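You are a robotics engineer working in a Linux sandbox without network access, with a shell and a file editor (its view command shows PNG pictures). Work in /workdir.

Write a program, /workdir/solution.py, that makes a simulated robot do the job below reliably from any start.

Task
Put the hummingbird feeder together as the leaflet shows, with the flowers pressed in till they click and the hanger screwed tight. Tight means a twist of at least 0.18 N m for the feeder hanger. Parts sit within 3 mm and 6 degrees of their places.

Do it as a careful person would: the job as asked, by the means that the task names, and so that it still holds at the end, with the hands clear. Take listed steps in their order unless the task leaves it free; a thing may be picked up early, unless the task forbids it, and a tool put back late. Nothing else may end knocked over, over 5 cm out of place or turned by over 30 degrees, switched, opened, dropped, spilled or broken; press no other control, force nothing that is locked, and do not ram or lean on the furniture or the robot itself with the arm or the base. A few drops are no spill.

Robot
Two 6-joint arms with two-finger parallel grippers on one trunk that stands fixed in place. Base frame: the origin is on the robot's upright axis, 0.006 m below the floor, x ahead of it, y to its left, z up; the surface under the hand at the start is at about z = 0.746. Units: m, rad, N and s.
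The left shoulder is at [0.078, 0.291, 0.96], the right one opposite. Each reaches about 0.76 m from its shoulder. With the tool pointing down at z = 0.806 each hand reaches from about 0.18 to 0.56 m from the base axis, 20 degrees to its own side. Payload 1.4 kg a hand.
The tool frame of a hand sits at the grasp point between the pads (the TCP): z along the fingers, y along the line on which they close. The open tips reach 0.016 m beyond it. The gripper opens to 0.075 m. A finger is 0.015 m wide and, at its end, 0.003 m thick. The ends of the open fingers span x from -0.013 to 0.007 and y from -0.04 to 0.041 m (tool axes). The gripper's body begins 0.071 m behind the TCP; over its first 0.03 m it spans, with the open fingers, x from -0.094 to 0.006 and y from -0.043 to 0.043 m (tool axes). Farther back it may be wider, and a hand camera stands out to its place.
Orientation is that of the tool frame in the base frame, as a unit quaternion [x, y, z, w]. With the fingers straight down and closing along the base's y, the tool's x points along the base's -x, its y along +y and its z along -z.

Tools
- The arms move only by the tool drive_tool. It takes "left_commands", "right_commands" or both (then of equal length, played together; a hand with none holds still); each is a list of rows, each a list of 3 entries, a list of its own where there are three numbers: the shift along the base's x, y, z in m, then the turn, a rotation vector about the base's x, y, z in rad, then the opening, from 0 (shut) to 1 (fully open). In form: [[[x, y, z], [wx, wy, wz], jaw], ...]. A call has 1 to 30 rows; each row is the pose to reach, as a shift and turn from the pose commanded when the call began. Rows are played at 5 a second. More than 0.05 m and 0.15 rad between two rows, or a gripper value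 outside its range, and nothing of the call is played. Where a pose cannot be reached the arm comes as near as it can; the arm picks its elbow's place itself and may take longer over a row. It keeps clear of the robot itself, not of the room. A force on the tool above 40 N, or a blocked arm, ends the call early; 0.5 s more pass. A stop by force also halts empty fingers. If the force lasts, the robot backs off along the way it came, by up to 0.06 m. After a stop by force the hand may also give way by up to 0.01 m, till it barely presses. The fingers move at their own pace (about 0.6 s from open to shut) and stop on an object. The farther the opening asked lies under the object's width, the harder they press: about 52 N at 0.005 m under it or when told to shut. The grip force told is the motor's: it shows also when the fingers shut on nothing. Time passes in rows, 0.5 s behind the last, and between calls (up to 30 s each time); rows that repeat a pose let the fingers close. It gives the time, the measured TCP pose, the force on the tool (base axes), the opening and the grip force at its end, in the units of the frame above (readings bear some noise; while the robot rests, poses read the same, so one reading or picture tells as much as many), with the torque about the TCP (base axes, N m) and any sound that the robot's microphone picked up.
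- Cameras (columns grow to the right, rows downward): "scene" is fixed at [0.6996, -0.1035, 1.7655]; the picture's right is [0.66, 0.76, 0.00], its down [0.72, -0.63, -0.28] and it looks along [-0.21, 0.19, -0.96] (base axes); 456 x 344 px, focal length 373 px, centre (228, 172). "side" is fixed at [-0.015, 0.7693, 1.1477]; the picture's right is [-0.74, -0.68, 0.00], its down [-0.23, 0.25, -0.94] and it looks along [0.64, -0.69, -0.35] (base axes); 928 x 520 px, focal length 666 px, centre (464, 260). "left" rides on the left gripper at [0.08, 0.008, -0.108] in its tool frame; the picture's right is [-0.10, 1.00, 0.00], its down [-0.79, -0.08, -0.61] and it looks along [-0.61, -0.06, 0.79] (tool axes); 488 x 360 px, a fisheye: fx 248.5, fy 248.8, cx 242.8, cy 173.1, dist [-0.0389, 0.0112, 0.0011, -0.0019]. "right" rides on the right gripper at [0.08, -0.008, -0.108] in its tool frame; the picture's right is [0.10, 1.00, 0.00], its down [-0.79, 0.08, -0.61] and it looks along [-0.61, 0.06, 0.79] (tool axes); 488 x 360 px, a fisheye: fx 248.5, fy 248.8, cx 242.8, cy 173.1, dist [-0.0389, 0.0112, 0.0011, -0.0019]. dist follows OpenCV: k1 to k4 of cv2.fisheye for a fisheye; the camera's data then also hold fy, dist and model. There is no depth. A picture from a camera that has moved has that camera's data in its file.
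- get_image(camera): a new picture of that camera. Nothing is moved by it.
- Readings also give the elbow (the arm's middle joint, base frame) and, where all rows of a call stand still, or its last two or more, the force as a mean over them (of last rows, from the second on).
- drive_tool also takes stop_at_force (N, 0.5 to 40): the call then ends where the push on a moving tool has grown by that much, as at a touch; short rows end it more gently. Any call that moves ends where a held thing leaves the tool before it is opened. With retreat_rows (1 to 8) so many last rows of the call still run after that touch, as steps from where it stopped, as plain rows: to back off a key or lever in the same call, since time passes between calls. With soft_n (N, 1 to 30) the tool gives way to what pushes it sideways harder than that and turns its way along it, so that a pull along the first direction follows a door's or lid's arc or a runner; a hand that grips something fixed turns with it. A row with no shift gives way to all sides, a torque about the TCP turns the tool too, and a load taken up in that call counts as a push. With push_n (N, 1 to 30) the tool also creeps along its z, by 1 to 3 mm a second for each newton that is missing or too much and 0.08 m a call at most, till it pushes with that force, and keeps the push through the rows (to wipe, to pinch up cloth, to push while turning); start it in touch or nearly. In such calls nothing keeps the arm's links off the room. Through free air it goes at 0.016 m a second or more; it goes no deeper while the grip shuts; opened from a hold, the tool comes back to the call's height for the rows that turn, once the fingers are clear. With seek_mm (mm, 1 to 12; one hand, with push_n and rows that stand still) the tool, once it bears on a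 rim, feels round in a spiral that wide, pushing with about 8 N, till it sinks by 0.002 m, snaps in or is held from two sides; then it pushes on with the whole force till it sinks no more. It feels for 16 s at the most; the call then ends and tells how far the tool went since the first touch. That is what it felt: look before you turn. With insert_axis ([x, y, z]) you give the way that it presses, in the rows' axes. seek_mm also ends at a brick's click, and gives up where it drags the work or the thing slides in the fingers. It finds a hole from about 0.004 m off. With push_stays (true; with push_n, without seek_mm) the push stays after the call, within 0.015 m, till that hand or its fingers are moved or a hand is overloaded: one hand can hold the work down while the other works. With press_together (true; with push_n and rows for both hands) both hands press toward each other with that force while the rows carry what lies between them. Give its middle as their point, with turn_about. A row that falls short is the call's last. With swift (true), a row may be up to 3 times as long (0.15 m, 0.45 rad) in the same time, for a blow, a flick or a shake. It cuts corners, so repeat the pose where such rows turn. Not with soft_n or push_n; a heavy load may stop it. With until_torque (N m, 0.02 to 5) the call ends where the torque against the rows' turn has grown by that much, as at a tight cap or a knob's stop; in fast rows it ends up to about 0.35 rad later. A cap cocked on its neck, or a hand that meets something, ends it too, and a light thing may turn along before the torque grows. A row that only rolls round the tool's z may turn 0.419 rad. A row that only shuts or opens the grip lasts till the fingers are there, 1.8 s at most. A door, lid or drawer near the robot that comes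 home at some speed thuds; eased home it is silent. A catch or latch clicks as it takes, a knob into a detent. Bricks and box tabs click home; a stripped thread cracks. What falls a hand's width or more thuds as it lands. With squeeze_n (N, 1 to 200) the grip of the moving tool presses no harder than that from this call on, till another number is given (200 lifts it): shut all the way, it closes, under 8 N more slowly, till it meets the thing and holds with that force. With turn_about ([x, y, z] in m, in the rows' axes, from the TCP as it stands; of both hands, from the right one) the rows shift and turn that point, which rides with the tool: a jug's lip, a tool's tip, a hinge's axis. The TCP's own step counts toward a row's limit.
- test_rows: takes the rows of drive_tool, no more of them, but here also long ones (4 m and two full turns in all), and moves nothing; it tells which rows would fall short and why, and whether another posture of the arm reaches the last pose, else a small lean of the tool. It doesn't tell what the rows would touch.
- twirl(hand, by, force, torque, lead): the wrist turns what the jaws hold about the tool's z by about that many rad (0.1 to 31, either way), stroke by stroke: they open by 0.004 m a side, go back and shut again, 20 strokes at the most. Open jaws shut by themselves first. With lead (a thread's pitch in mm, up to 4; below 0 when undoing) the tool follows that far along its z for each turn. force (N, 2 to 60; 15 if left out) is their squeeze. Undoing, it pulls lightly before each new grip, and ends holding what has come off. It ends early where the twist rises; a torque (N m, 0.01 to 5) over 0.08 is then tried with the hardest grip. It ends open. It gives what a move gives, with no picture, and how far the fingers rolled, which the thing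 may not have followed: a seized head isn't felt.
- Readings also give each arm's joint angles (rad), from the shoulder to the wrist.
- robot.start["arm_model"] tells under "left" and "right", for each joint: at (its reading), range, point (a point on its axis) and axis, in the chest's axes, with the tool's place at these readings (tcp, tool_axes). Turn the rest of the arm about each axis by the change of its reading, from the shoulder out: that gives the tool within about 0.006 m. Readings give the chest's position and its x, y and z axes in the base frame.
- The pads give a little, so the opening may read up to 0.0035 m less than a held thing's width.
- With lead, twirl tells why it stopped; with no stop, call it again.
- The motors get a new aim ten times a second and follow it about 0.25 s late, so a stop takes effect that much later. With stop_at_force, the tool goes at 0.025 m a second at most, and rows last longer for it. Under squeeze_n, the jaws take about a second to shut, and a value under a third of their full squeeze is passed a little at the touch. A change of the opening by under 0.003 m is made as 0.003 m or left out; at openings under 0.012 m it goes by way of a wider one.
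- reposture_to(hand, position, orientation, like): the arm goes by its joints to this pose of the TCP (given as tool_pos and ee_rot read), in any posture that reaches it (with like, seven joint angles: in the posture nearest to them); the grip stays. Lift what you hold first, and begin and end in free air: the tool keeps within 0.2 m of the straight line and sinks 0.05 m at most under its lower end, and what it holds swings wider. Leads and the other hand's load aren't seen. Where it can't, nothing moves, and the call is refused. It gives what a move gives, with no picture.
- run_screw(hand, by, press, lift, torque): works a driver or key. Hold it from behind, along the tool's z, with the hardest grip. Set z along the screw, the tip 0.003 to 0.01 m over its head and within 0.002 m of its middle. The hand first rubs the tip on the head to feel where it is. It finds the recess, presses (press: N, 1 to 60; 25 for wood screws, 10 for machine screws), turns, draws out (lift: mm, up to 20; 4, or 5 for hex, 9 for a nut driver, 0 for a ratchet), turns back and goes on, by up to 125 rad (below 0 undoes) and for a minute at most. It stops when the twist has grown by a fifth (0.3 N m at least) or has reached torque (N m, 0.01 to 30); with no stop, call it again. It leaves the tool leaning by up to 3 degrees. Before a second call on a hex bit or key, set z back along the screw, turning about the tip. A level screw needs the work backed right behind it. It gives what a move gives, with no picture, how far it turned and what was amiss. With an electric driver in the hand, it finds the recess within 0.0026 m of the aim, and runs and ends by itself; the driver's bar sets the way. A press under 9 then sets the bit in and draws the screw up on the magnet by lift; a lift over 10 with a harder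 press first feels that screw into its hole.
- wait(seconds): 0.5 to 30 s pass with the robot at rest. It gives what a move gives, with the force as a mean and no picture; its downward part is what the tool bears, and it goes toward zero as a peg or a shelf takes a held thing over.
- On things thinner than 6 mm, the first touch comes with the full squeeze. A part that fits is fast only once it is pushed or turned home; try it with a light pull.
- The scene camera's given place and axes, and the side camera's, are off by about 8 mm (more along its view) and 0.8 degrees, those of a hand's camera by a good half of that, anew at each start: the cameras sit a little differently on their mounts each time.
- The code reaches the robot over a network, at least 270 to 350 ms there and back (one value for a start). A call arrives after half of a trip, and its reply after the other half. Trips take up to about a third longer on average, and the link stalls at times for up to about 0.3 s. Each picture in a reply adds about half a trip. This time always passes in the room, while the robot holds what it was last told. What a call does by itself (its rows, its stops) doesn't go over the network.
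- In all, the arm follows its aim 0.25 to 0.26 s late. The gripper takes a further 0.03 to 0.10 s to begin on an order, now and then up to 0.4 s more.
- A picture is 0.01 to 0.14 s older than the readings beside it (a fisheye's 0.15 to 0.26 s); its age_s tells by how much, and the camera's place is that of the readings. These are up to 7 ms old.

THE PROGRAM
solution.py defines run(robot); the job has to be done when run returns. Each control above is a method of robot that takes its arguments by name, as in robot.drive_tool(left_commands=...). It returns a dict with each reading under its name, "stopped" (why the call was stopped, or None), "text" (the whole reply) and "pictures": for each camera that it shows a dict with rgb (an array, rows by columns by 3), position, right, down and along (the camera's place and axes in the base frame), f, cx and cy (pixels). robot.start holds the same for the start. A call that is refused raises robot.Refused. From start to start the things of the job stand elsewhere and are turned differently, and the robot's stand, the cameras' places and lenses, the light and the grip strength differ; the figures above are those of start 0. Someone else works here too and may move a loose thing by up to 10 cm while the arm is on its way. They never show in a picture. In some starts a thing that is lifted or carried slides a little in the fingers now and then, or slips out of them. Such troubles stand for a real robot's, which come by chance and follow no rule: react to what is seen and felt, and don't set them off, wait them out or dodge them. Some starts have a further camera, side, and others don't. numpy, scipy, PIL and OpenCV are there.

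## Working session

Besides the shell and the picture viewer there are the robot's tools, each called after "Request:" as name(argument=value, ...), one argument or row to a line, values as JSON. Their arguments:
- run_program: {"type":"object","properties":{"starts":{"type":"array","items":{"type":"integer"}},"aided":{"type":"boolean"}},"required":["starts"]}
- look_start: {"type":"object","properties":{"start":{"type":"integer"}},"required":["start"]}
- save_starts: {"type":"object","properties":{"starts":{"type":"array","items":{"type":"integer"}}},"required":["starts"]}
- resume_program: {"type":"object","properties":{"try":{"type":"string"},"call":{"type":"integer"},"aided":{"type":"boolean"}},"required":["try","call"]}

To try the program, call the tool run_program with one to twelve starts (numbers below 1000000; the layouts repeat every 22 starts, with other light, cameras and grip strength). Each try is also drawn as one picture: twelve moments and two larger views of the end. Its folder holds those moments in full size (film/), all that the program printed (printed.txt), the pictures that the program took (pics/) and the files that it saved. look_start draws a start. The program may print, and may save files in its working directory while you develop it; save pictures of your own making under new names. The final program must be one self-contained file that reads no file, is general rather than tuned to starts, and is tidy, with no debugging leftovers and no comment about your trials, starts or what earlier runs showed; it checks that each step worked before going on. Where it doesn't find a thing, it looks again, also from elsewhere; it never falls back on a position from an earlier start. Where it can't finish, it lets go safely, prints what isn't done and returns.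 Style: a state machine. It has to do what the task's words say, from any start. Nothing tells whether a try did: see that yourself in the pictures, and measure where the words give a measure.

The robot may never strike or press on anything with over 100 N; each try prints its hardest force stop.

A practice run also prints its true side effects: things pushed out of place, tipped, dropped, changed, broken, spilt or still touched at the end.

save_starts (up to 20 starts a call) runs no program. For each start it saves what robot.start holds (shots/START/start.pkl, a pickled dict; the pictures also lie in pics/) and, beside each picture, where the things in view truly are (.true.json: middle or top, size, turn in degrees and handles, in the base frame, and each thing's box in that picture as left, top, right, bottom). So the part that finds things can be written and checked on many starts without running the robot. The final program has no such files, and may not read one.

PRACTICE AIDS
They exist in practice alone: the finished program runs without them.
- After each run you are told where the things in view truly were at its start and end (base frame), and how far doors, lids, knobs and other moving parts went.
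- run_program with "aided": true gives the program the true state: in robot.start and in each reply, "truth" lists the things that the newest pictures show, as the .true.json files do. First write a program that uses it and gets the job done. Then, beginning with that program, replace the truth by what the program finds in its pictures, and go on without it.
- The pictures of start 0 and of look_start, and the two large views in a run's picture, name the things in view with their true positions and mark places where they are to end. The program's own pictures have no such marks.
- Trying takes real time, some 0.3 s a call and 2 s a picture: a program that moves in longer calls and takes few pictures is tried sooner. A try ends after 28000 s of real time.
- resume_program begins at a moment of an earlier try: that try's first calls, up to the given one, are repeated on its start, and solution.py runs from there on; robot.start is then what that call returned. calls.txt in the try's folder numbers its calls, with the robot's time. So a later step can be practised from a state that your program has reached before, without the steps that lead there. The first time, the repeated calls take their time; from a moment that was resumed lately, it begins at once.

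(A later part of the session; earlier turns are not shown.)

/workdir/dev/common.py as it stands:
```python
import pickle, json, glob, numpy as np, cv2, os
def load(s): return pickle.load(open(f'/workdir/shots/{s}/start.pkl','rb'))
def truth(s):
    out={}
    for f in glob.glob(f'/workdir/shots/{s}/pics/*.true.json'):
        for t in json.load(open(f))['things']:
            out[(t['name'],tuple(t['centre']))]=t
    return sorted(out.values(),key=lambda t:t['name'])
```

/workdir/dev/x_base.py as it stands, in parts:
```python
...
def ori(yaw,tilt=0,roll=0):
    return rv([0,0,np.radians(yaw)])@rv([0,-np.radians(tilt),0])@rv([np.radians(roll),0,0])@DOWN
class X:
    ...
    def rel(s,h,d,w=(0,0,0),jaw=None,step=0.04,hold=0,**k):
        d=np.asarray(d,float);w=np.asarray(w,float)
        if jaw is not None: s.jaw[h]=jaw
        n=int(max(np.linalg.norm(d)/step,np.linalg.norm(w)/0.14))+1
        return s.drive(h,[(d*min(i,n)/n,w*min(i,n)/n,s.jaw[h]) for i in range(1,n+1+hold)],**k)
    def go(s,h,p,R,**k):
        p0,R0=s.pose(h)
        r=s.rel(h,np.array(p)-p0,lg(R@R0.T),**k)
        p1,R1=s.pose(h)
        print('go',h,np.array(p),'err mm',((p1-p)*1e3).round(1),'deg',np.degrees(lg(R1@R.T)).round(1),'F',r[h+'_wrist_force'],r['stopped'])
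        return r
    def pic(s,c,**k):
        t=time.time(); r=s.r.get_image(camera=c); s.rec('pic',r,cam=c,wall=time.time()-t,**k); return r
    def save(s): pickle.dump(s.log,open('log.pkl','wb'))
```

```bash
cd /workdir; ls runs/003_start0 runs/003_start0/*/ | head -80 | tr '\n' ' '; head -c 5000 runs/003_start0/printed.txt | cut -c1-900; head -5 runs/003_start0/calls.txt | cut -c1-200
cat >> dev/common.py <<'E'
def sheet(ims,cols,name='/workdir/dev/a.png',scale=1,labels=None):
    ims=[cv2.resize(np.ascontiguousarray(i[...,::-1]),None,fx=scale,fy=scale,interpolation=cv2.INTER_CUBIC if scale>=1 else cv2.INTER_AREA) for i in ims]
    H=max(i.shape[0] for i in ims);W=max(i.shape[1] for i in ims)
    ims=[cv2.copyMakeBorder(i,0,H-i.shape[0],0,W-i.shape[1],0) for i in ims]
    for k,i in enumerate(ims): cv2.putText(i,str(labels[k] if labels else k),(3,14),0,0.5,(255,255,0),1)
    while len(ims)%cols: ims.append(ims[0]*0)
    cv2.imwrite(name,np.vstack([np.hstack(ims[i:i+cols]) for i in range(0,len(ims),cols)]))
def rundir(n): return sorted(glob.glob(f'/workdir/runs/{n:03d}_*') if isinstance(n,int) else glob.glob(f'/workdir/runs/{n}*'))[0]
def getlog(n): return pickle.load(open(rundir(n)+'/log.pkl','rb'))
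np.set_printoptions(precision=4,suppress=True,linewidth=170)
E
cd dev; python3 -c "
from common import *
L=getlog(3)
sheet([l['reply']['pictures'][l['cam']]['rgb'] for l in L if l['tag']=='pic' and l['cam']!='side'],4)
"
```

```text
runs/003_start0: calls.txt film film.png log.pkl pics printed.txt solution.py  runs/003_start0/film/: 00_0s.png 01_7s.png 02_7s.png 03_15s.png 04_20s.png 05_20s.png 06_27s.png 07_27s.png 08_32s.png 09_37s.png 10_37s.png 11_42s.png  runs/003_start0/pics/: 000_left.json 000_left.png 000_right.json 000_right.png 000_scene.json 000_scene.png 000_side.json 000_side.png 002_left.json 002_left.png 005_left.json 005_left.png 008_left.json 008_left.png 010_left.json 010_left.png 013_left.json 013_left.png 015_left.json 015_left.png 018_left.json 018_left.png 020_left.json 020_left.png 022_left.json 022_left.png 025_left.json 025_left.png 028_right.json 028_right.png 031_right.json 031_right.png 033_right.json 033_right.png 036_right.json 036_right.png 038_right.json 038_right.png 040_right.json 040_right.png 041_side.json 041_side.png ['stopped', 'text', 't', 'left_tool_pos', 'left_ee_rot', 'left_wrist_force', 'left_moment', 'left_grip_width', 'left_grasp_force', 'left_joint angles', 'left_elbow', 'right_tool_pos', 'right_ee_rot', 'right_wrist_force', 'right_moment', 'right_grip_width', 'right_grasp_force', 'right_joint angles', 'right_elbow', 'chest position', 'chest axes', 'truth', 'pictures', 'arm_model']
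go left [0.4  0.36 0.88] err mm [-1.  -0.9  0.3] deg [0.  0.1 0. ] F [-0.9, 0.2, 0.0] None
t: 2.1
left_tool_pos: [0.399, 0.3591, 0.8803]
left_ee_rot: [0.0, 1.0, 0.0, -0.001]
left_wrist_force: [-0.9, 0.2, 0.0]
left_moment: [0.01, 0.02, -0.01]
left_grip_width: 0.0751
left_grasp_force: 0.1
left_joint angles: [-0.154, 0.497, 0.0, 1.6, 1.045, 1.571, -0.152]
left_elbow: [0.204, 0.322, 1.192]
right_tool_pos: [0.3171, -0.1043, 0.9694]
right_ee_rot: [-0.001, 1.0, 0.005, 0.001]
right_wrist_force: [0.3, 0.4, -0.1]
right_moment: [-0.05, 0.01, 0.0]
right_grip_width: 0.0751
right_grasp_force: 0.1
right_joint angles: [0.572, 0.328, 0.0, 1.484, 1.323, 1.564, 0.571]
right_elbow: [0.1482, -0.243, 1.2102]
left joints allow a turn about the tool's z of: [1.92, -2.269]
chest position: [-0.0001, -0.0, 0.9598]
chest axes: [[1.0, 0.0, 0.0], [0.0, 1.0, 0.0], [0.0, 0.0, 1.0]]
['stopped', 'text', 't', 'left_tool_pos', 'left_ee_rot', 'left_wrist_force', 'left_moment', 'left_grip_width', 'left_grasp_force', 'left_joint angles', 'left_elbow', 'right_tool_pos', 'right_ee_rot', 'right_wrist_force', 'right_moment', 'right_grip_width', 'right_grasp_force', 'right_joint angles', 'right_elbow', "left joints allow a turn about the tool's z of", 'chest position', 'chest axes', 'truth', 'pictures'] []
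taken
['stopped', 'text', 'taken', 'truth', 'pictures'] ['left']
{'stopped': None, 'text': 'left hand would fall short: row 2, 3 (row 2: joint 4 at its end (1 is at the shoulder); short by 0.062 m and 0.0 rad; no clear posture reaches the last pose from here)', 'left hand would fall short': 'row 2, 3 (row 2: joint 4 at its end (1 is at the shoulder); short by 0.062 m and 0.0 rad; no clear posture reaches the last pose from here)', 'truth': [{'name': 'feeder dish', 'centre': [0.564, 0.196, 0.787], 'size': [0.187, 0.187, 0.081], 'yaw': 179.0, 'tilt': 0, 'foot_top_z': [0.746, 0.827]}, {'name': 'feeder cover', 'centre': [0.413, 0.407, 0.762], 'size': [0.136, 0.136, 0.031], 'yaw': -171.0, 'tilt': 0, 'foot_top_z': [0.746, 0.777]}, {'name': 'ant guard', 'centre': [0.691, 0.015, 0.754], 'size': [0.048, 0.048, 0.016], 'yaw': 79.0, 'tilt': 0, 'foot_top_z': [0.746, 0.762]}, {'name': 'feeder flower', 'centre': [0.54, 0.05, 0.758], 'size': [0.024, 0.024, 0.023], '
go left [0.41  0.407 0.81 ] err mm [ 0.5 -0.8  1.4] deg [ 0.1 -0.1  0. ] F [-1.6, 0.5, -0.1] None
go left [0.41  0.407 0.82 ] err mm [-0.3  0.  -3.9] deg [-0.2  0.4 -0.5] F [-0.4, -0.2, -0.4] None
go left [0.41  0.407 0.82 ] err mm [0.8 1.5 3. ] deg [-0.5 -0.1  0.5] F [-2.2, -0.4, -0.1] None
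go left [0.41  0.407 0.82 ] err mm [-0.6 -0.2 -2.3] deg [-0.1  0.3 -0.3] F [1.9, 1.0, -0.7] None
go left [0.52 0.2  0.88] err mm [ 1.2 -0.5  2.1] deg [ 0.1 -0.9 -0. ] F [-3.0, 1.0, -0.9] None
go left [0.56  0.196 0.87 ] err mm [-0.7 -0.5 -4. ] deg [-0.2  1.1  0.2] F [2.6, -0.9, -0.6] None
go left [0.384 0.131 0.87 ] err mm [0.5 0.1 3.9] deg [ 0.1 -0.8 -0.1] F [1.6, -0.8, 0.4] None
go left [0.384 0.131 0.8  ] err mm [ 0.3 -1.2  1. ] deg [ 0.   0.  -0.2] F [1.2, -0.6, -0.9] None
go left [0.384 0.131 0.8  ] err mm [-1.   2.9 -3.7] deg [0.3 0.8 0.6] F [1.9, -0.8, -0.9] None
go left [0.3  0.35 0.95] err mm [ 0.3  0.1 -0.1] deg [ 0.5  0.1 -0.8] F [1.5, 0.3, -0.1] None
go right [ 0.377 -0.046  0.85 ] err mm [-0.4 -1.6  0. ] deg [-0.1  0.2 -0.3] F [-0.5, -1.4, 0.9] None
go right [ 0.377 -0.046  0.79 ] err mm [1.  1.8 3.1] deg [ 0.5 -0.4 -0.2] F [-0.2, 0.5, 0.3] None
go right [ 0.404 -0.225  0.85 ] err mm [ 0.7 -0.7 -5.9] deg [-0.3  0.6  0.7] F [1.5, 0.9, -0.3] None
go right [ 0.404 -0.225  0.79 ] err mm [0.4 0.4 5.2] deg [-0.1 -0.5  0.1] F [-1.1, 0.0, 0.2] None
go right [ 0.46  -0.215  0.8  ] err mm [-2.2 -0.3 -4. ] deg [ 0.2  0.6 -0.1] F [1.7, 0.8, 0.0] None
go right [ 0.49 -0.21  0.81] err mm [ 0.2  0.5 -0.9] deg [0.2 0.  0. ] F [1.8, -0.5, -0.5] None
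[(
1 2.1 s drive_tool
2 2.4 s get_image
3 2.9 s test_rows
4 4.4 s drive_tool
5 4.7 s get_image
```

View /workdir/dev/a.png

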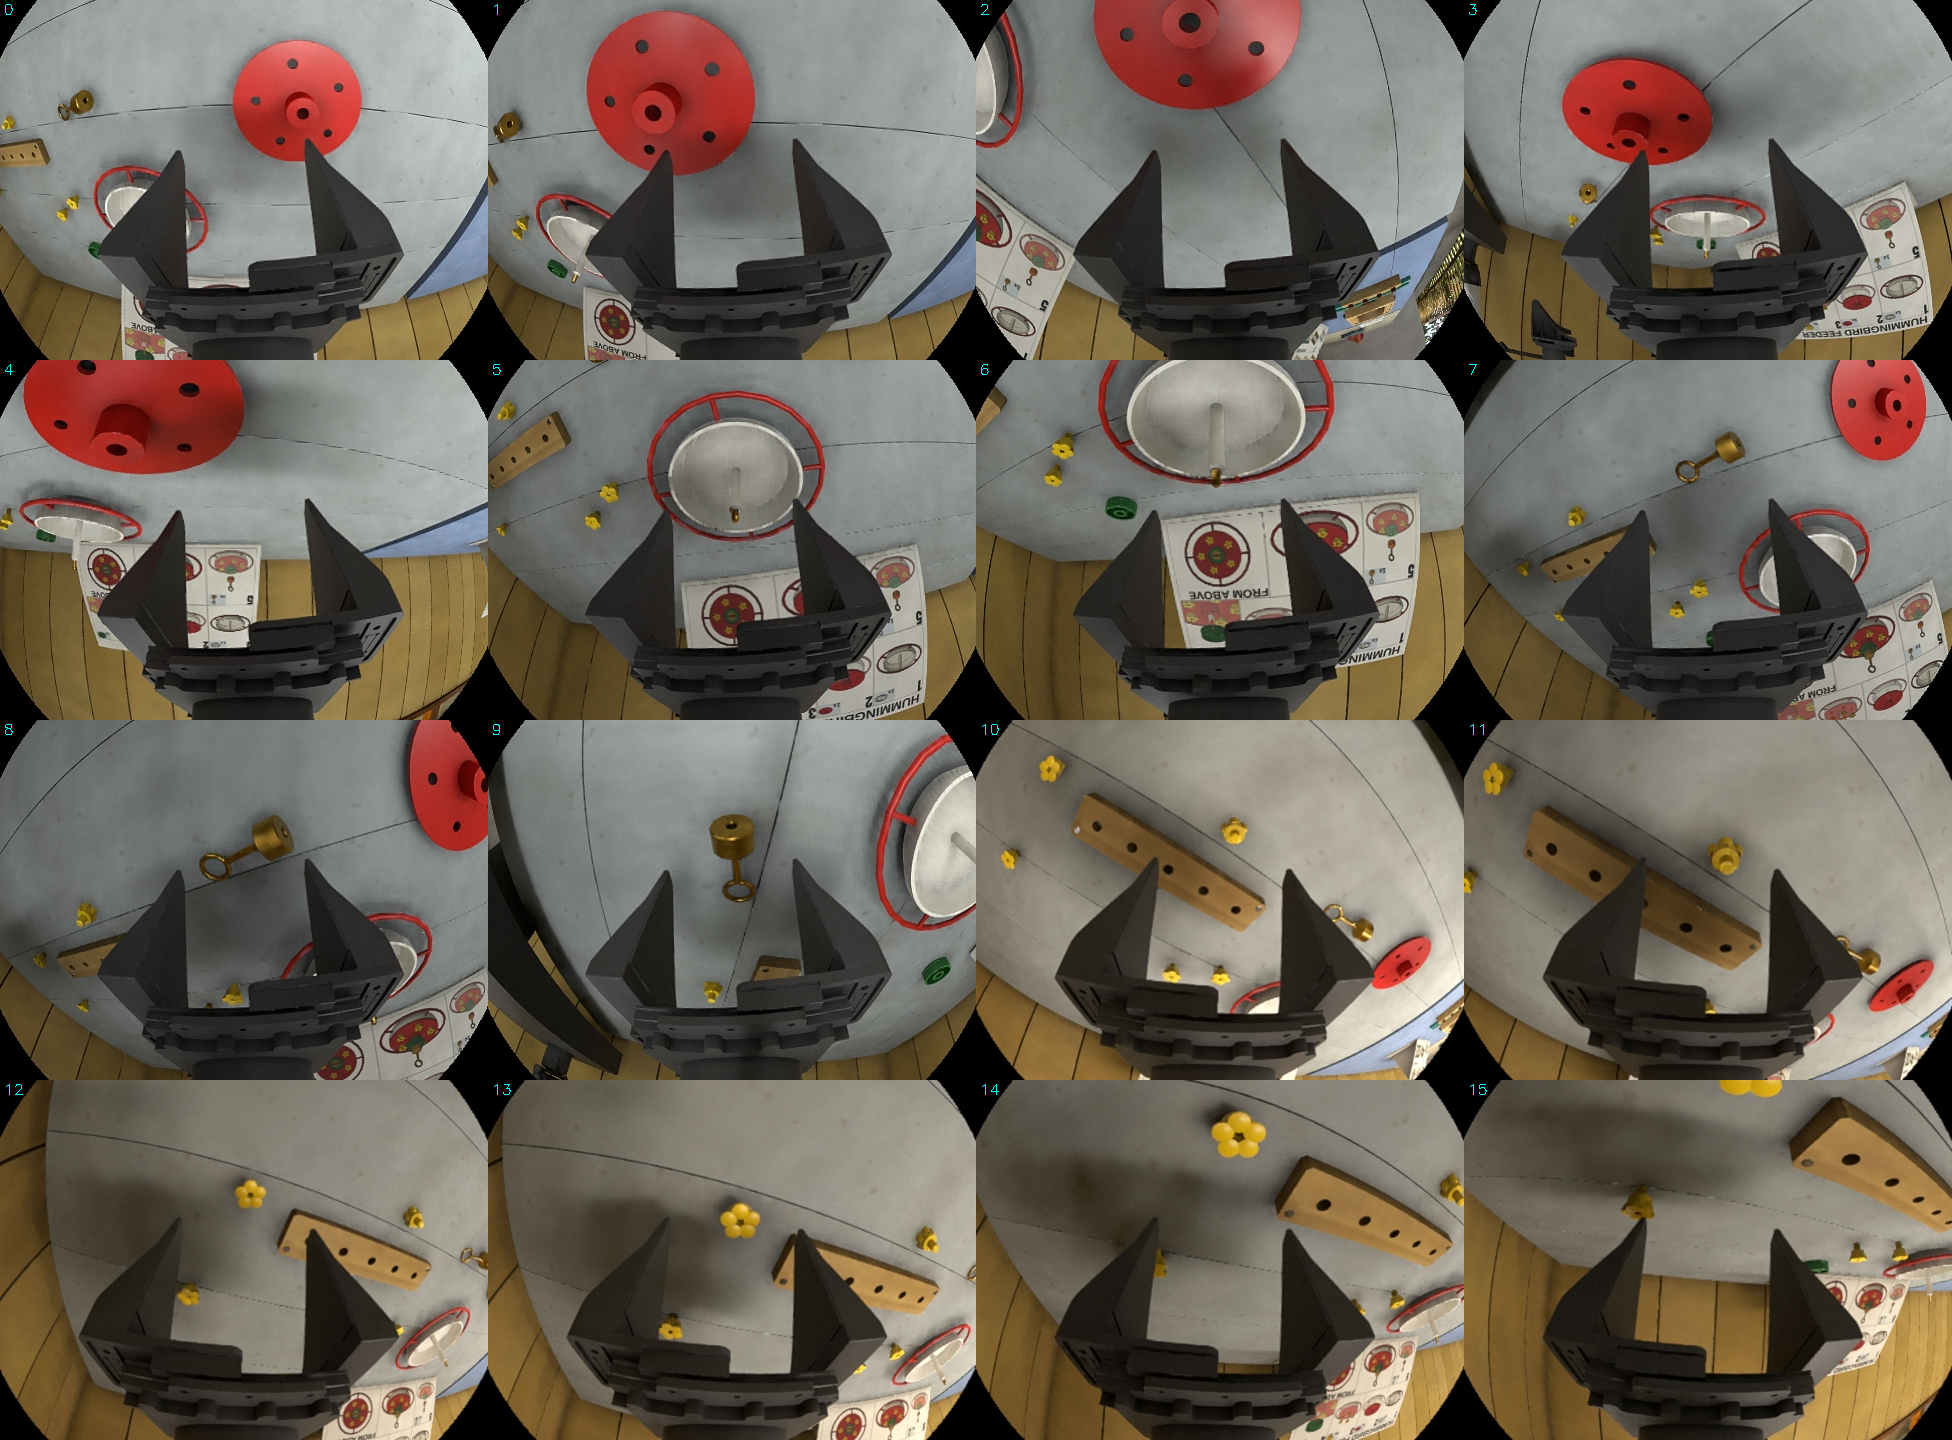

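```bash
cd /workdir/dev; python3 -c "
from common import *
L=getlog(3)
P=[l['reply']['pictures'][l['cam']]['rgb'] for l in L if l['tag']=='pic']
def c(i,x,y,r): return cv2.resize(cv2.getRectSubPix(P[i],(2*r,2*r),(x,y)),(480,480),interpolation=cv2.INTER_CUBIC)
sheet([c(14,262,54,35),c(11,262,136,28),c(9,246,138,50),c(8,245,128,55),c(6,240,85,55),c(4,115,70,55),c(13,172,150,25),c(13,315,162,25)],4)
"
```

```text
(no output)
```

View /workdir/dev/a.png

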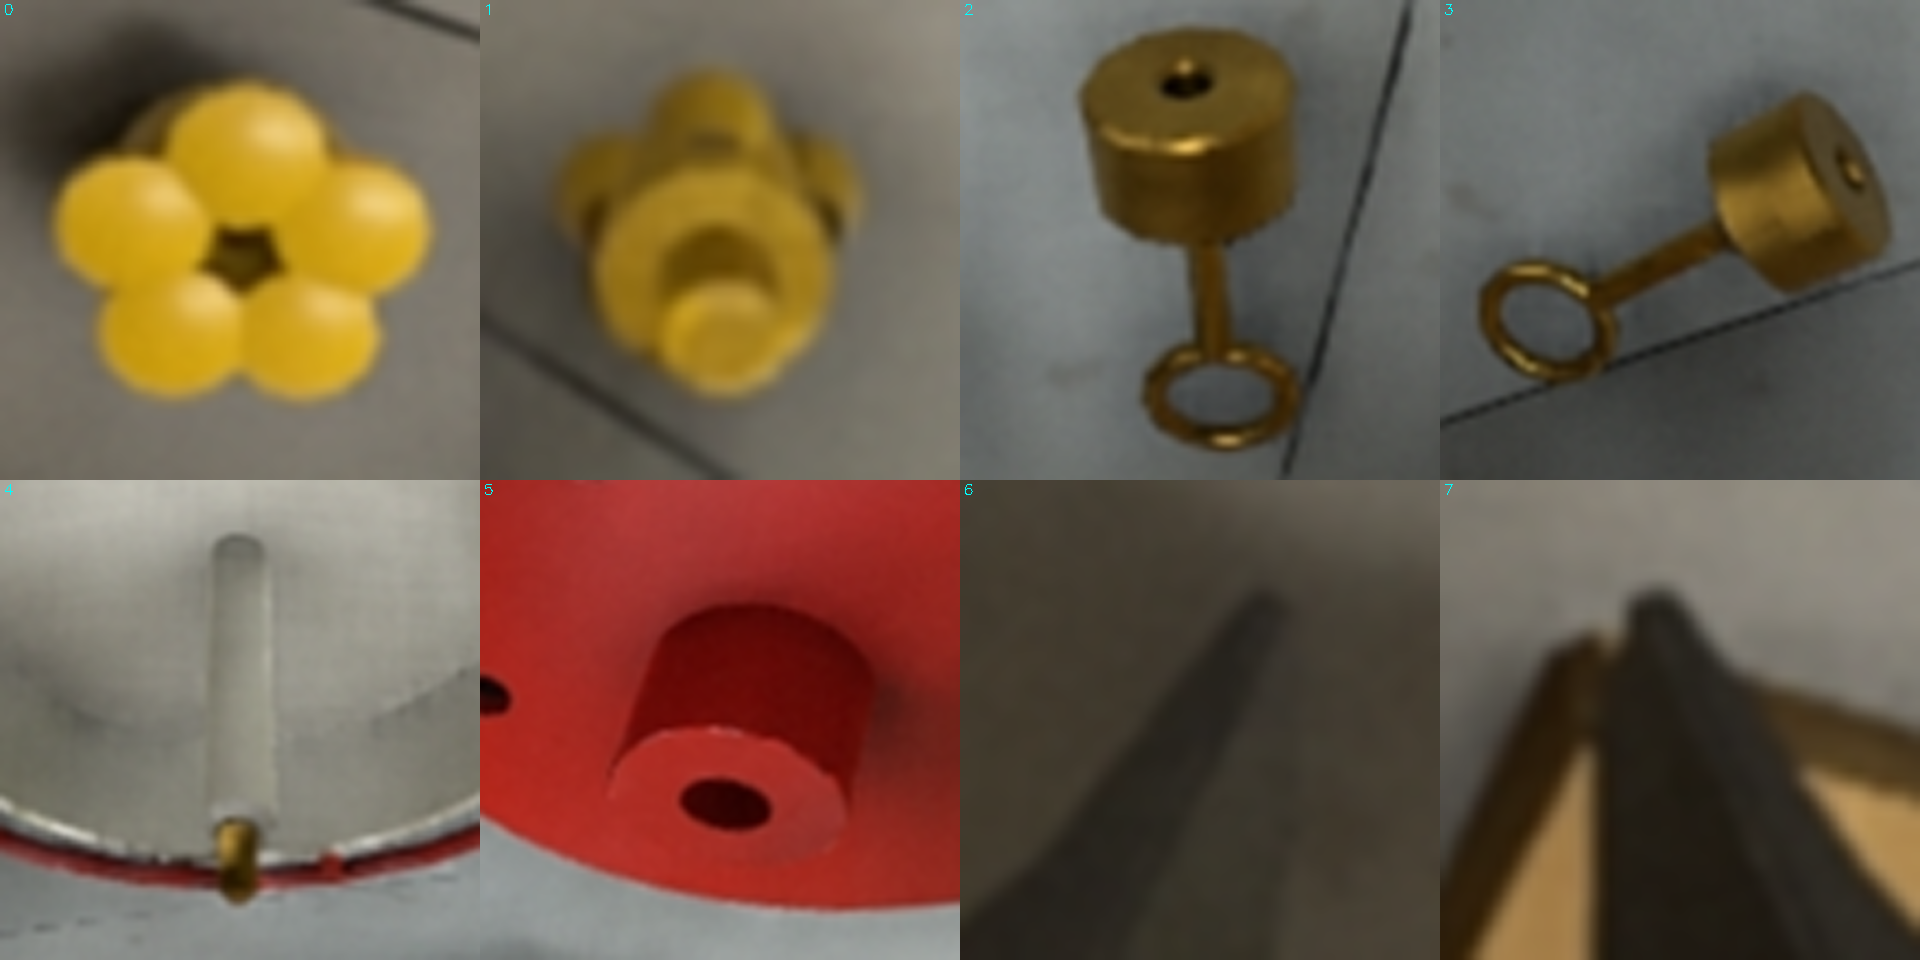

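```bash
cd /workdir; mkdir -p src; cat > src/a_geometry.py <<'E'
import cv2
import numpy as np
from scipy.spatial.transform import Rotation

# ---------------------------------------------------------------------------
# Poses (4 x 4 matrices, base frame unless the name says otherwise)
# ---------------------------------------------------------------------------
MM = 1e-3
DEG = np.pi / 180
EX, EY, EZ = np.eye(3)
HANDS = ("left", "right")
OTHER = {"left": "right", "right": "left"}
norm = np.linalg.norm


def unit(v):
    v = np.asarray(v, float)
    return v / np.maximum(norm(v, axis=-1, keepdims=True), 1e-12)


def skew(v):
    return np.array([[0, -v[2], v[1]], [v[2], 0, -v[0]], [-v[1], v[0], 0]], float)


def rot(v):
    """Rotation matrix of a rotation vector."""
    angle = norm(v)
    if angle < 1e-12:
        return np.eye(3)
    k = skew(v) / angle
    return np.eye(3) + np.sin(angle) * k + (1 - np.cos(angle)) * k @ k


def rotvec(matrix):
    return Rotation.from_matrix(matrix[:3, :3]).as_rotvec()


def pose(position=(0, 0, 0), axes=None):
    out = np.eye(4)
    out[:3, 3] = position
    if axes is not None:
        out[:3, :3] = axes
    return out


def inv(t):
    return pose(-t[:3, :3].T @ t[:3, 3], t[:3, :3].T)


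def apply(t, points):
    return np.asarray(points, float) @ t[:3, :3].T + t[:3, 3]


def moved(t, step):
    """The pose shifted by step[:3] and, if given, turned about its origin by step[3:]."""
    step = np.asarray(step, float)
    return pose(t[:3, 3] + step[:3], rot(step[3:]) @ t[:3, :3] if len(step) > 3 else t[:3, :3])


def step_to(a, b):
    """The step for which moved(a, step) is b."""
    return np.r_[b[:3, 3] - a[:3, 3], rotvec(b[:3, :3] @ a[:3, :3].T)]


def turned(t, turn, centre):
    """The pose turned about a point."""
    r = rot(turn)
    return pose(centre - r @ centre, r) @ t


def turn_onto(a, b):
    """Shortest rotation vector that takes direction a to direction b."""
    a, b = unit(a), unit(b)
    axis = np.cross(a, b)
    if norm(axis) < 1e-9 and a @ b < 0:
        return np.pi * unit(np.cross(a, EX if abs(a[0]) < 0.9 else EY))
    return unit(axis) * np.arctan2(norm(axis), a @ b)


def angle_between(a, b):
    return norm(turn_onto(a, b))


def tilt_of(t):
    return np.arccos(np.clip(t[2, 2], -1, 1))


def wrap(angle, period=2 * np.pi):
    return (angle + period / 2) % period - period / 2


def tool_axes(yaw, pitch=0.0, roll=0.0):
    """Fingers down, tipped forward by pitch (the camera goes under), heading along yaw."""
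    return rot(EZ * yaw) @ rot(-EY * pitch) @ rot(EX * roll) @ np.diag([-1.0, 1.0, -1.0])


# ---------------------------------------------------------------------------
# Arm kinematics
# ---------------------------------------------------------------------------
class Kinematics:
    """Forward and closed-form inverse kinematics of one arm."""

    USED = [0, 1, 3, 4, 5, 6]
    ZERO = np.array([0, 0, np.pi / 2, 0, np.pi / 2, 0])    # upper arm up, the rest straight ahead

    def __init__(self, start, hand):
        model = start["arm_model"][hand]
        chest = np.array(start["chest position"], float)
        self.range = np.array(model["range"])[self.USED]
        self.zero = np.array(model["at"])[self.USED]
        self.points = np.array(model["point"])[self.USED] + chest
        self.axes = unit(np.array(model["axis"])[self.USED])
        axes = Rotation.from_matrix(np.array(model["tool_axes"]).T).as_matrix()
        self.tool = pose(np.array(model["tcp"]) + chest, axes)
        tool, points, axes = self.chain(self.ZERO)
        self.zero, self.points, self.axes = self.ZERO, points, np.round(axes)
        self.tool = pose(tool[:3, 3], np.round(tool[:3, :3]))
        self.base = points[0]
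        self.wrist = apply(inv(self.tool), [points[4, 0], points[3, 1], points[3, 2]])

    def chain(self, q):
        """The tool's pose, and a point on and the direction of each joint's axis."""
        r, t = np.eye(3), np.zeros(3)
        points, axes = np.empty((6, 3)), np.empty((6, 3))
        for i in range(6):
            points[i], axes[i] = r @ self.points[i] + t, r @ self.axes[i]
            r = r @ rot(self.axes[i] * (q[i] - self.zero[i]))
            t = points[i] - r @ self.points[i]
        return pose(t, r) @ self.tool, points, axes

    def jacobian(self, q):
        tool, points, axes = self.chain(q)
        return np.vstack([np.cross(axes, tool[:3, 3] - points).T, axes.T])

    def solve(self, tools):
        """Joint angles for (..., 4, 4) tool poses, and the least room (rad) to any limit."""
        p = self.points
        x, z = tools[..., :3, 0], tools[..., :3, 2]
        wrist = tools[..., :3, 3] + tools[..., :3, :3] @ self.wrist - [p[0, 0], p[0, 1], p[1, 2]]
        yaw = np.arctan2(wrist[..., 1], wrist[..., 0])
        ahead = np.stack([np.cos(yaw), np.sin(yaw), 0 * yaw], -1)
        aside = np.stack([-np.sin(yaw), np.cos(yaw), 0 * yaw], -1)
        pitch = np.arctan2(-z[..., 2], (z * ahead).sum(-1))
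        swing = np.arcsin(np.clip((z * aside).sum(-1), -1, 1))
        under = -ahead * np.sin(pitch)[..., None] - EZ * np.cos(pitch)[..., None]
        roll = np.arctan2((np.cross(under, x) * z).sum(-1), (under * x).sum(-1))
        link = p[4, 0] - p[3, 0]
        r = np.hypot(wrist[..., 0], wrist[..., 1]) - (p[1, 0] - p[0, 0]) - link * np.cos(pitch)
        h = wrist[..., 2] + link * np.sin(pitch)
        upper, fore, span = norm(p[2] - p[1]), norm(p[3] - p[2]), np.hypot(r, h)
        bend = np.arccos(np.clip((span**2 - upper**2 - fore**2) / (2 * upper * fore), -1, 1))
        lean = np.arctan2(r, h) - np.arctan2(fore * np.sin(bend), upper + fore * np.cos(bend))
        elbow = bend - np.arctan2(p[3, 0] - p[2, 0], p[3, 2] - p[2, 2])
        q = np.stack([yaw, lean, elbow, pitch - lean - elbow, swing, roll], -1)
        q = q * self.axes.sum(1) + self.ZERO
        room = np.minimum(q - self.range[:, 0], self.range[:, 1] - q).min(-1)
        return q, np.minimum(room, bend - 0.2 - 10 * np.maximum(span - upper - fore, 0))

    def bearing(self, point):
        return np.arctan2(point[1] - self.base[1], point[0] - self.base[0])

    def distance(self, point):
        return norm(np.asarray(point)[..., :2] - self.base[:2], axis=-1)


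E
cat src/a_geometry.py dev/x_base.py - > solution.py <<'E'
def run(robot):
    x=X(robot)
    rng=np.random.default_rng(1)
    T={t['name']:np.array(t['centre']) for t in robot.start['truth']}
    dish=T['feeder dish']; z0=dish[2]-0.0405
    K={h:Kinematics(robot.start,h) for h in HANDS}
    pts=np.array([[0,0,0.016],[0.09,0,-0.115],[-0.094,0.05,-0.071],[-0.094,-0.05,-0.071],[0,0.04,0.016],[0,-0.04,0.016]])
    x.log.append(dict(tag='start',reply=robot.start))
    try:
        park={'left':([0.25,0.5,1.0],ori(40)),'right':([0.25,-0.45,1.0],ori(-30))}
        for h in HANDS: x.go(h,*park[h])
        x.pic('scene'); x.pic('side')
        for h in HANDS:
            s=1 if h=='left' else -1
            x.go(h,[0.35,0.25*s,0.92],ori(0))
            for j in (1,0.66,0.33,0.1,0,1):
                x.rel(h,[0,0,0],jaw=j); x.pic(h,finger=1)
            n=0
            while n<45:
                p=np.array([rng.uniform(0.28,0.6),s*rng.uniform(-0.15,0.35),z0+rng.uniform(0.1,0.22)])
                yaw=K[h].bearing(p)+rng.uniform(-1.8,1.8); R=tool_axes(yaw,rng.uniform(-30,50)*DEG,rng.uniform(-20,20)*DEG)
                G=pose(p,R)
                c=apply(G,[0.08,0,-0.108]); d=R.T@unit(dish-c)
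                if d@[-0.4,0,0.92]<0.75: continue
                cur=pose(*x.pose(h)); st=step_to(cur,G)
                path=np.array([moved(cur,st*u) for u in np.linspace(0.05,1,20)])
                q,room=K[h].solve(path)
                if room.min()<0.12 or np.abs(np.diff(q,axis=0)).max()>0.4: continue
                P=np.array([apply(t,pts) for t in path])
                if P[...,2].min()<z0+0.1 or P[...,0].min()<0.2 or P[...,0].max()>0.68: continue
                x.go(h,p,R,hold=1); x.pic(h); n+=1
                if n%5==0:
                    for k in range(2):
                        x.rel(h,rng.normal(size=3)*0.004,rng.normal(size=3)*0.03); x.pic(h)
            x.go(h,[0.35,0.25*s,0.95],ori(0))
            x.go(h,*park[h])
    finally:
        x.save()
E
sed -i "s/^        print('go',h/        if 0: print('go',h/" solution.py
cd dev; python3 -c "
from common import *
exec(open('../src/a_geometry.py').read())
st=load(0)
for l in getlog(3):
    if l['tag']=='drive':
        h=l['h'];K=Kinematics(st,h);r=l['reply']
        T=pose(r[h+'_tool_pos'],Rotation.from_quat(r[h+'_ee_rot']).as_matrix())
        q=np.array(r[h+'_joint angles'])[K.USED]
        print(h,step_to(K.chain(q)[0],T)*1e3,(K.solve(T)[0]-q)*1e3,K.solve(T)[1])
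" | tail -9
```

```text
left [-0.0134 -0.0792  0.0682 -0.3658 -0.2713 -0.0106] [ 0.1129 -0.3273  0.2457 -0.3258 -0.2037  0.1023] 0.7072157694650413
left [-0.0658  0.0453 -0.063   1.3699 -0.8745 -2.6983] [ 0.9694 -0.3647  1.2203 -0.8597  1.6499 -1.7053] 0.745749715920761
left [ 0.3919 -0.2264  0.1312 -0.9924  0.0033  0.0031] [ 0.4893  1.4437 -2.0772  0.8068 -0.9782  0.4919] 0.33608324465331263
right [ 0.0875  0.506   0.2918 -0.3586  0.072   2.6023] [ 1.1138  1.6507 -4.0331  2.6608  0.2454 -1.4877] 0.43722916160975944
right [-0.1028  0.2023  0.4873 -0.4147 -1.7387  1.0204] [ 1.1019 -1.7775  0.9567 -0.2979  1.3949  0.0687] 0.6251878656362811
right [ 0.1513 -0.2373 -0.0605 -0.5839 -0.1372 -0.8012] [-0.5158  0.4244 -0.4328 -0.0029  0.5967  0.2916] 0.5848928702412053
right [-0.3247 -0.2214  0.1744  0.2521 -0.0501 -1.7376] [-0.672  -1.6241  2.0127 -0.4875 -0.2277  1.0674] 0.7703774546258267
right [ 0.6555  0.0841  0.6602  0.5247 -2.6123 -0.0854] [-0.1326 -1.1733 -0.7221 -0.7692  0.0113 -0.054 ] 1.157659184766691
right [ 0.0735  0.1614  0.1977  1.0778 -1.2792  1.3464] [-0.2433 -0.6076  0.9554 -1.8412 -1.6453 -0.6586] 0.8983746357428348
```

Request:
run_program(
  starts=[1,11,16,21],
  aided=true,
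)

```text
start 1: the program ran to its end; ended at 391 s after 286 calls; force stops 0; side effects: none; picture: runs/004_start1/film.png
truly, at the start (base frame, m): feeder dish middle [0.477, 0.077, 0.772], turned -88.0 degrees; feeder cover middle [0.49, 0.303, 0.747], turned -60.0 degrees; ant guard middle [0.425, -0.314, 0.74], turned -163.0 degrees; feeder flower middle [0.697, -0.206, 0.743], turned -32.0 degrees; feeder flower middle [0.57, -0.054, 0.743], turned -128.0 degrees; feeder flower middle [0.645, -0.03, 0.743], turned 26.0 degrees; feeder flower middle [0.65, -0.097, 0.743], turned 143.0 degrees; feeder flower middle [0.384, -0.239, 0.743], turned -129.0 degrees; feeder hanger middle [0.405, -0.104, 0.741], turned -45.0 degrees
truly, at the end (base frame, m): feeder dish middle [0.477, 0.077, 0.772], turned -88.0 degrees; feeder cover middle [0.49, 0.303, 0.747], turned -60.0 degrees; ant guard middle [0.425, -0.314, 0.74], turned -163.0 degrees; feeder flower middle [0.697, -0.206, 0.743], turned -32.0 degrees; feeder flower middle [0.57, -0.054, 0.743], turned -128.0 degrees; feeder flower middle [0.645, -0.03, 0.743], turned 26.0 degrees; feeder flower middle [0.65, -0.097, 0.743], turned 143.0 degrees; feeder flower middle [0.384, -0.239, 0.743], turned -129.0 degrees; feeder hanger middle [0.405, -0.104, 0.741], turned -45.0 degrees

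start 11: the program ran to its end; ended at 425 s after 286 calls; force stops 0; side effects: none; picture: runs/004_start11/film.png
truly, at the start (base frame, m): feeder dish middle [0.486, 0.085, 0.773], turned -35.0 degrees; feeder cover middle [0.387, 0.342, 0.748], turned 4.0 degrees; ant guard middle [0.596, -0.156, 0.741], turned -139.0 degrees; feeder flower middle [0.379, -0.096, 0.744], turned 47.0 degrees; feeder flower middle [0.607, -0.233, 0.744], turned -19.0 degrees; feeder flower middle [0.38, -0.403, 0.744], turned -6.0 degrees; feeder flower middle [0.282, -0.193, 0.744], turned -131.0 degrees; feeder flower middle [0.536, -0.289, 0.744], turned 36.0 degrees; feeder hanger middle [0.5, -0.12, 0.742], turned -167.0 degrees
truly, at the end (base frame, m): feeder dish middle [0.486, 0.085, 0.773], turned -35.0 degrees; feeder cover middle [0.387, 0.342, 0.748], turned 4.0 degrees; ant guard middle [0.596, -0.156, 0.741], turned -139.0 degrees; feeder flower middle [0.379, -0.096, 0.744], turned 47.0 degrees; feeder flower middle [0.607, -0.233, 0.744], turned -19.0 degrees; feeder flower middle [0.38, -0.403, 0.744], turned -6.0 degrees; feeder flower middle [0.282, -0.193, 0.744], turned -131.0 degrees; feeder flower middle [0.536, -0.289, 0.744], turned 36.0 degrees; feeder hanger middle [0.5, -0.12, 0.742], turned -167.0 degrees

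start 16: the program ran to its end; ended at 426 s after 286 calls; force stops 0; side effects: none; picture: runs/004_start16/film.png
truly, at the start (base frame, m): feeder dish middle [0.487, 0.082, 0.775], turned 23.0 degrees; feeder cover middle [0.515, 0.315, 0.75], turned 15.0 degrees; ant guard middle [0.581, -0.082, 0.743], turned 104.0 degrees; feeder flower middle [0.377, -0.167, 0.746], turned 53.0 degrees; feeder flower middle [0.459, -0.239, 0.743], turned -67.0 degrees; feeder flower middle [0.313, -0.227, 0.746], turned 6.0 degrees; feeder flower middle [0.68, -0.274, 0.746], turned 143.0 degrees; feeder flower middle [0.649, -0.06, 0.746], turned -1.0 degrees; feeder hanger middle [0.566, -0.24, 0.744], turned 31.0 degrees
truly, at the end (base frame, m): feeder dish middle [0.487, 0.082, 0.775], turned 23.0 degrees; feeder cover middle [0.515, 0.315, 0.75], turned 15.0 degrees; ant guard middle [0.581, -0.082, 0.743], turned 104.0 degrees; feeder flower middle [0.377, -0.167, 0.746], turned 53.0 degrees; feeder flower middle [0.459, -0.239, 0.743], turned -67.0 degrees; feeder flower middle [0.313, -0.227, 0.746], turned 6.0 degrees; feeder flower middle [0.68, -0.274, 0.746], turned 143.0 degrees; feeder flower middle [0.649, -0.06, 0.746], turned -1.0 degrees; feeder hanger middle [0.566, -0.24, 0.744], turned 31.0 degrees

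start 21: the program ran to its end; ended at 428 s after 286 calls; force stops 0; side effects: none; picture: runs/004_start21/film.png
truly, at the start (base frame, m): feeder dish middle [0.468, 0.117, 0.788], turned -115.0 degrees; feeder cover middle [0.599, 0.413, 0.763], turned 0.0 degrees; ant guard middle [0.637, 0.166, 0.756], turned 71.0 degrees; feeder flower middle [0.482, -0.19, 0.759], turned -94.0 degrees; feeder flower middle [0.304, 0.077, 0.759], turned -52.0 degrees; feeder flower middle [0.657, 0.086, 0.759], turned -156.0 degrees; feeder flower middle [0.515, -0.079, 0.759], turned -4.0 degrees; feeder flower middle [0.36, -0.209, 0.759], turned -129.0 degrees; feeder hanger middle [0.476, -0.312, 0.757], turned -120.0 degrees
truly, at the end (base frame, m): feeder dish middle [0.468, 0.117, 0.788], turned -115.0 degrees; feeder cover middle [0.599, 0.413, 0.763], turned 0.0 degrees; ant guard middle [0.637, 0.166, 0.756], turned 71.0 degrees; feeder flower middle [0.482, -0.19, 0.759], turned -94.0 degrees; feeder flower middle [0.304, 0.077, 0.759], turned -52.0 degrees; feeder flower middle [0.657, 0.086, 0.759], turned -156.0 degrees; feeder flower middle [0.515, -0.079, 0.759], turned -4.0 degrees; feeder flower middle [0.36, -0.209, 0.759], turned -129.0 degrees; feeder hanger middle [0.476, -0.312, 0.757], turned -120.0 degrees
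```

```bash
cd /workdir; du -sh runs/*; df -h /workdir | tail -1; ls -l --time-style=full-iso runs/004*/log.pkl; cd dev; python3 -c "
from common import *
ims=[]
for s in (1,11,16,21):
    L=getlog(f'004_start{s}/'.rstrip('/'))
    print(sum(l.get('wall',0) for l in L))
    P=[l['reply']['pictures'][l['cam']]['rgb'] for l in L if l['tag']=='pic']
    ims+=[P[30],P[100]]
    if s==21: F=[l['reply']['pictures'][l['cam']]['rgb'][110:330,80:420] for l in L if l.get('finger')]; print([l['last'][l['cam']+'_grip_width'] for l in L if l.get('finger')])
sheet(ims,4)
sheet([(255*(F[i]/255.)**0.5).astype(np.uint8) for i in (0,2,4,6)],2,'b.png',2.8)
"
```

```text
20M	runs/003_start0
111M	runs/004_start1
113M	runs/004_start11
113M	runs/004_start16
117M	runs/004_start21
/dev/vda        252G  2.0G   80G   3% /
-rw-r--r-- 1 agent agent 78570273 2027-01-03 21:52:54.923506974 +0000 runs/004_start1/log.pkl
-rw-r--r-- 1 agent agent 78571981 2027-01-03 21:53:09.287507580 +0000 runs/004_start11/log.pkl
-rw-r--r-- 1 agent agent 78571957 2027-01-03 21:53:09.543507591 +0000 runs/004_start16/log.pkl
-rw-r--r-- 1 agent agent 78597297 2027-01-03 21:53:17.011507905 +0000 runs/004_start21/log.pkl
292.3808045387268
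306.67549300193787
307.9158239364624
314.7723240852356
[0.0752, 0.05, 0.0248, 0.008, 0.0, 0.0748, 0.0752, 0.05, 0.0248, 0.008, 0.0, 0.0752]
```

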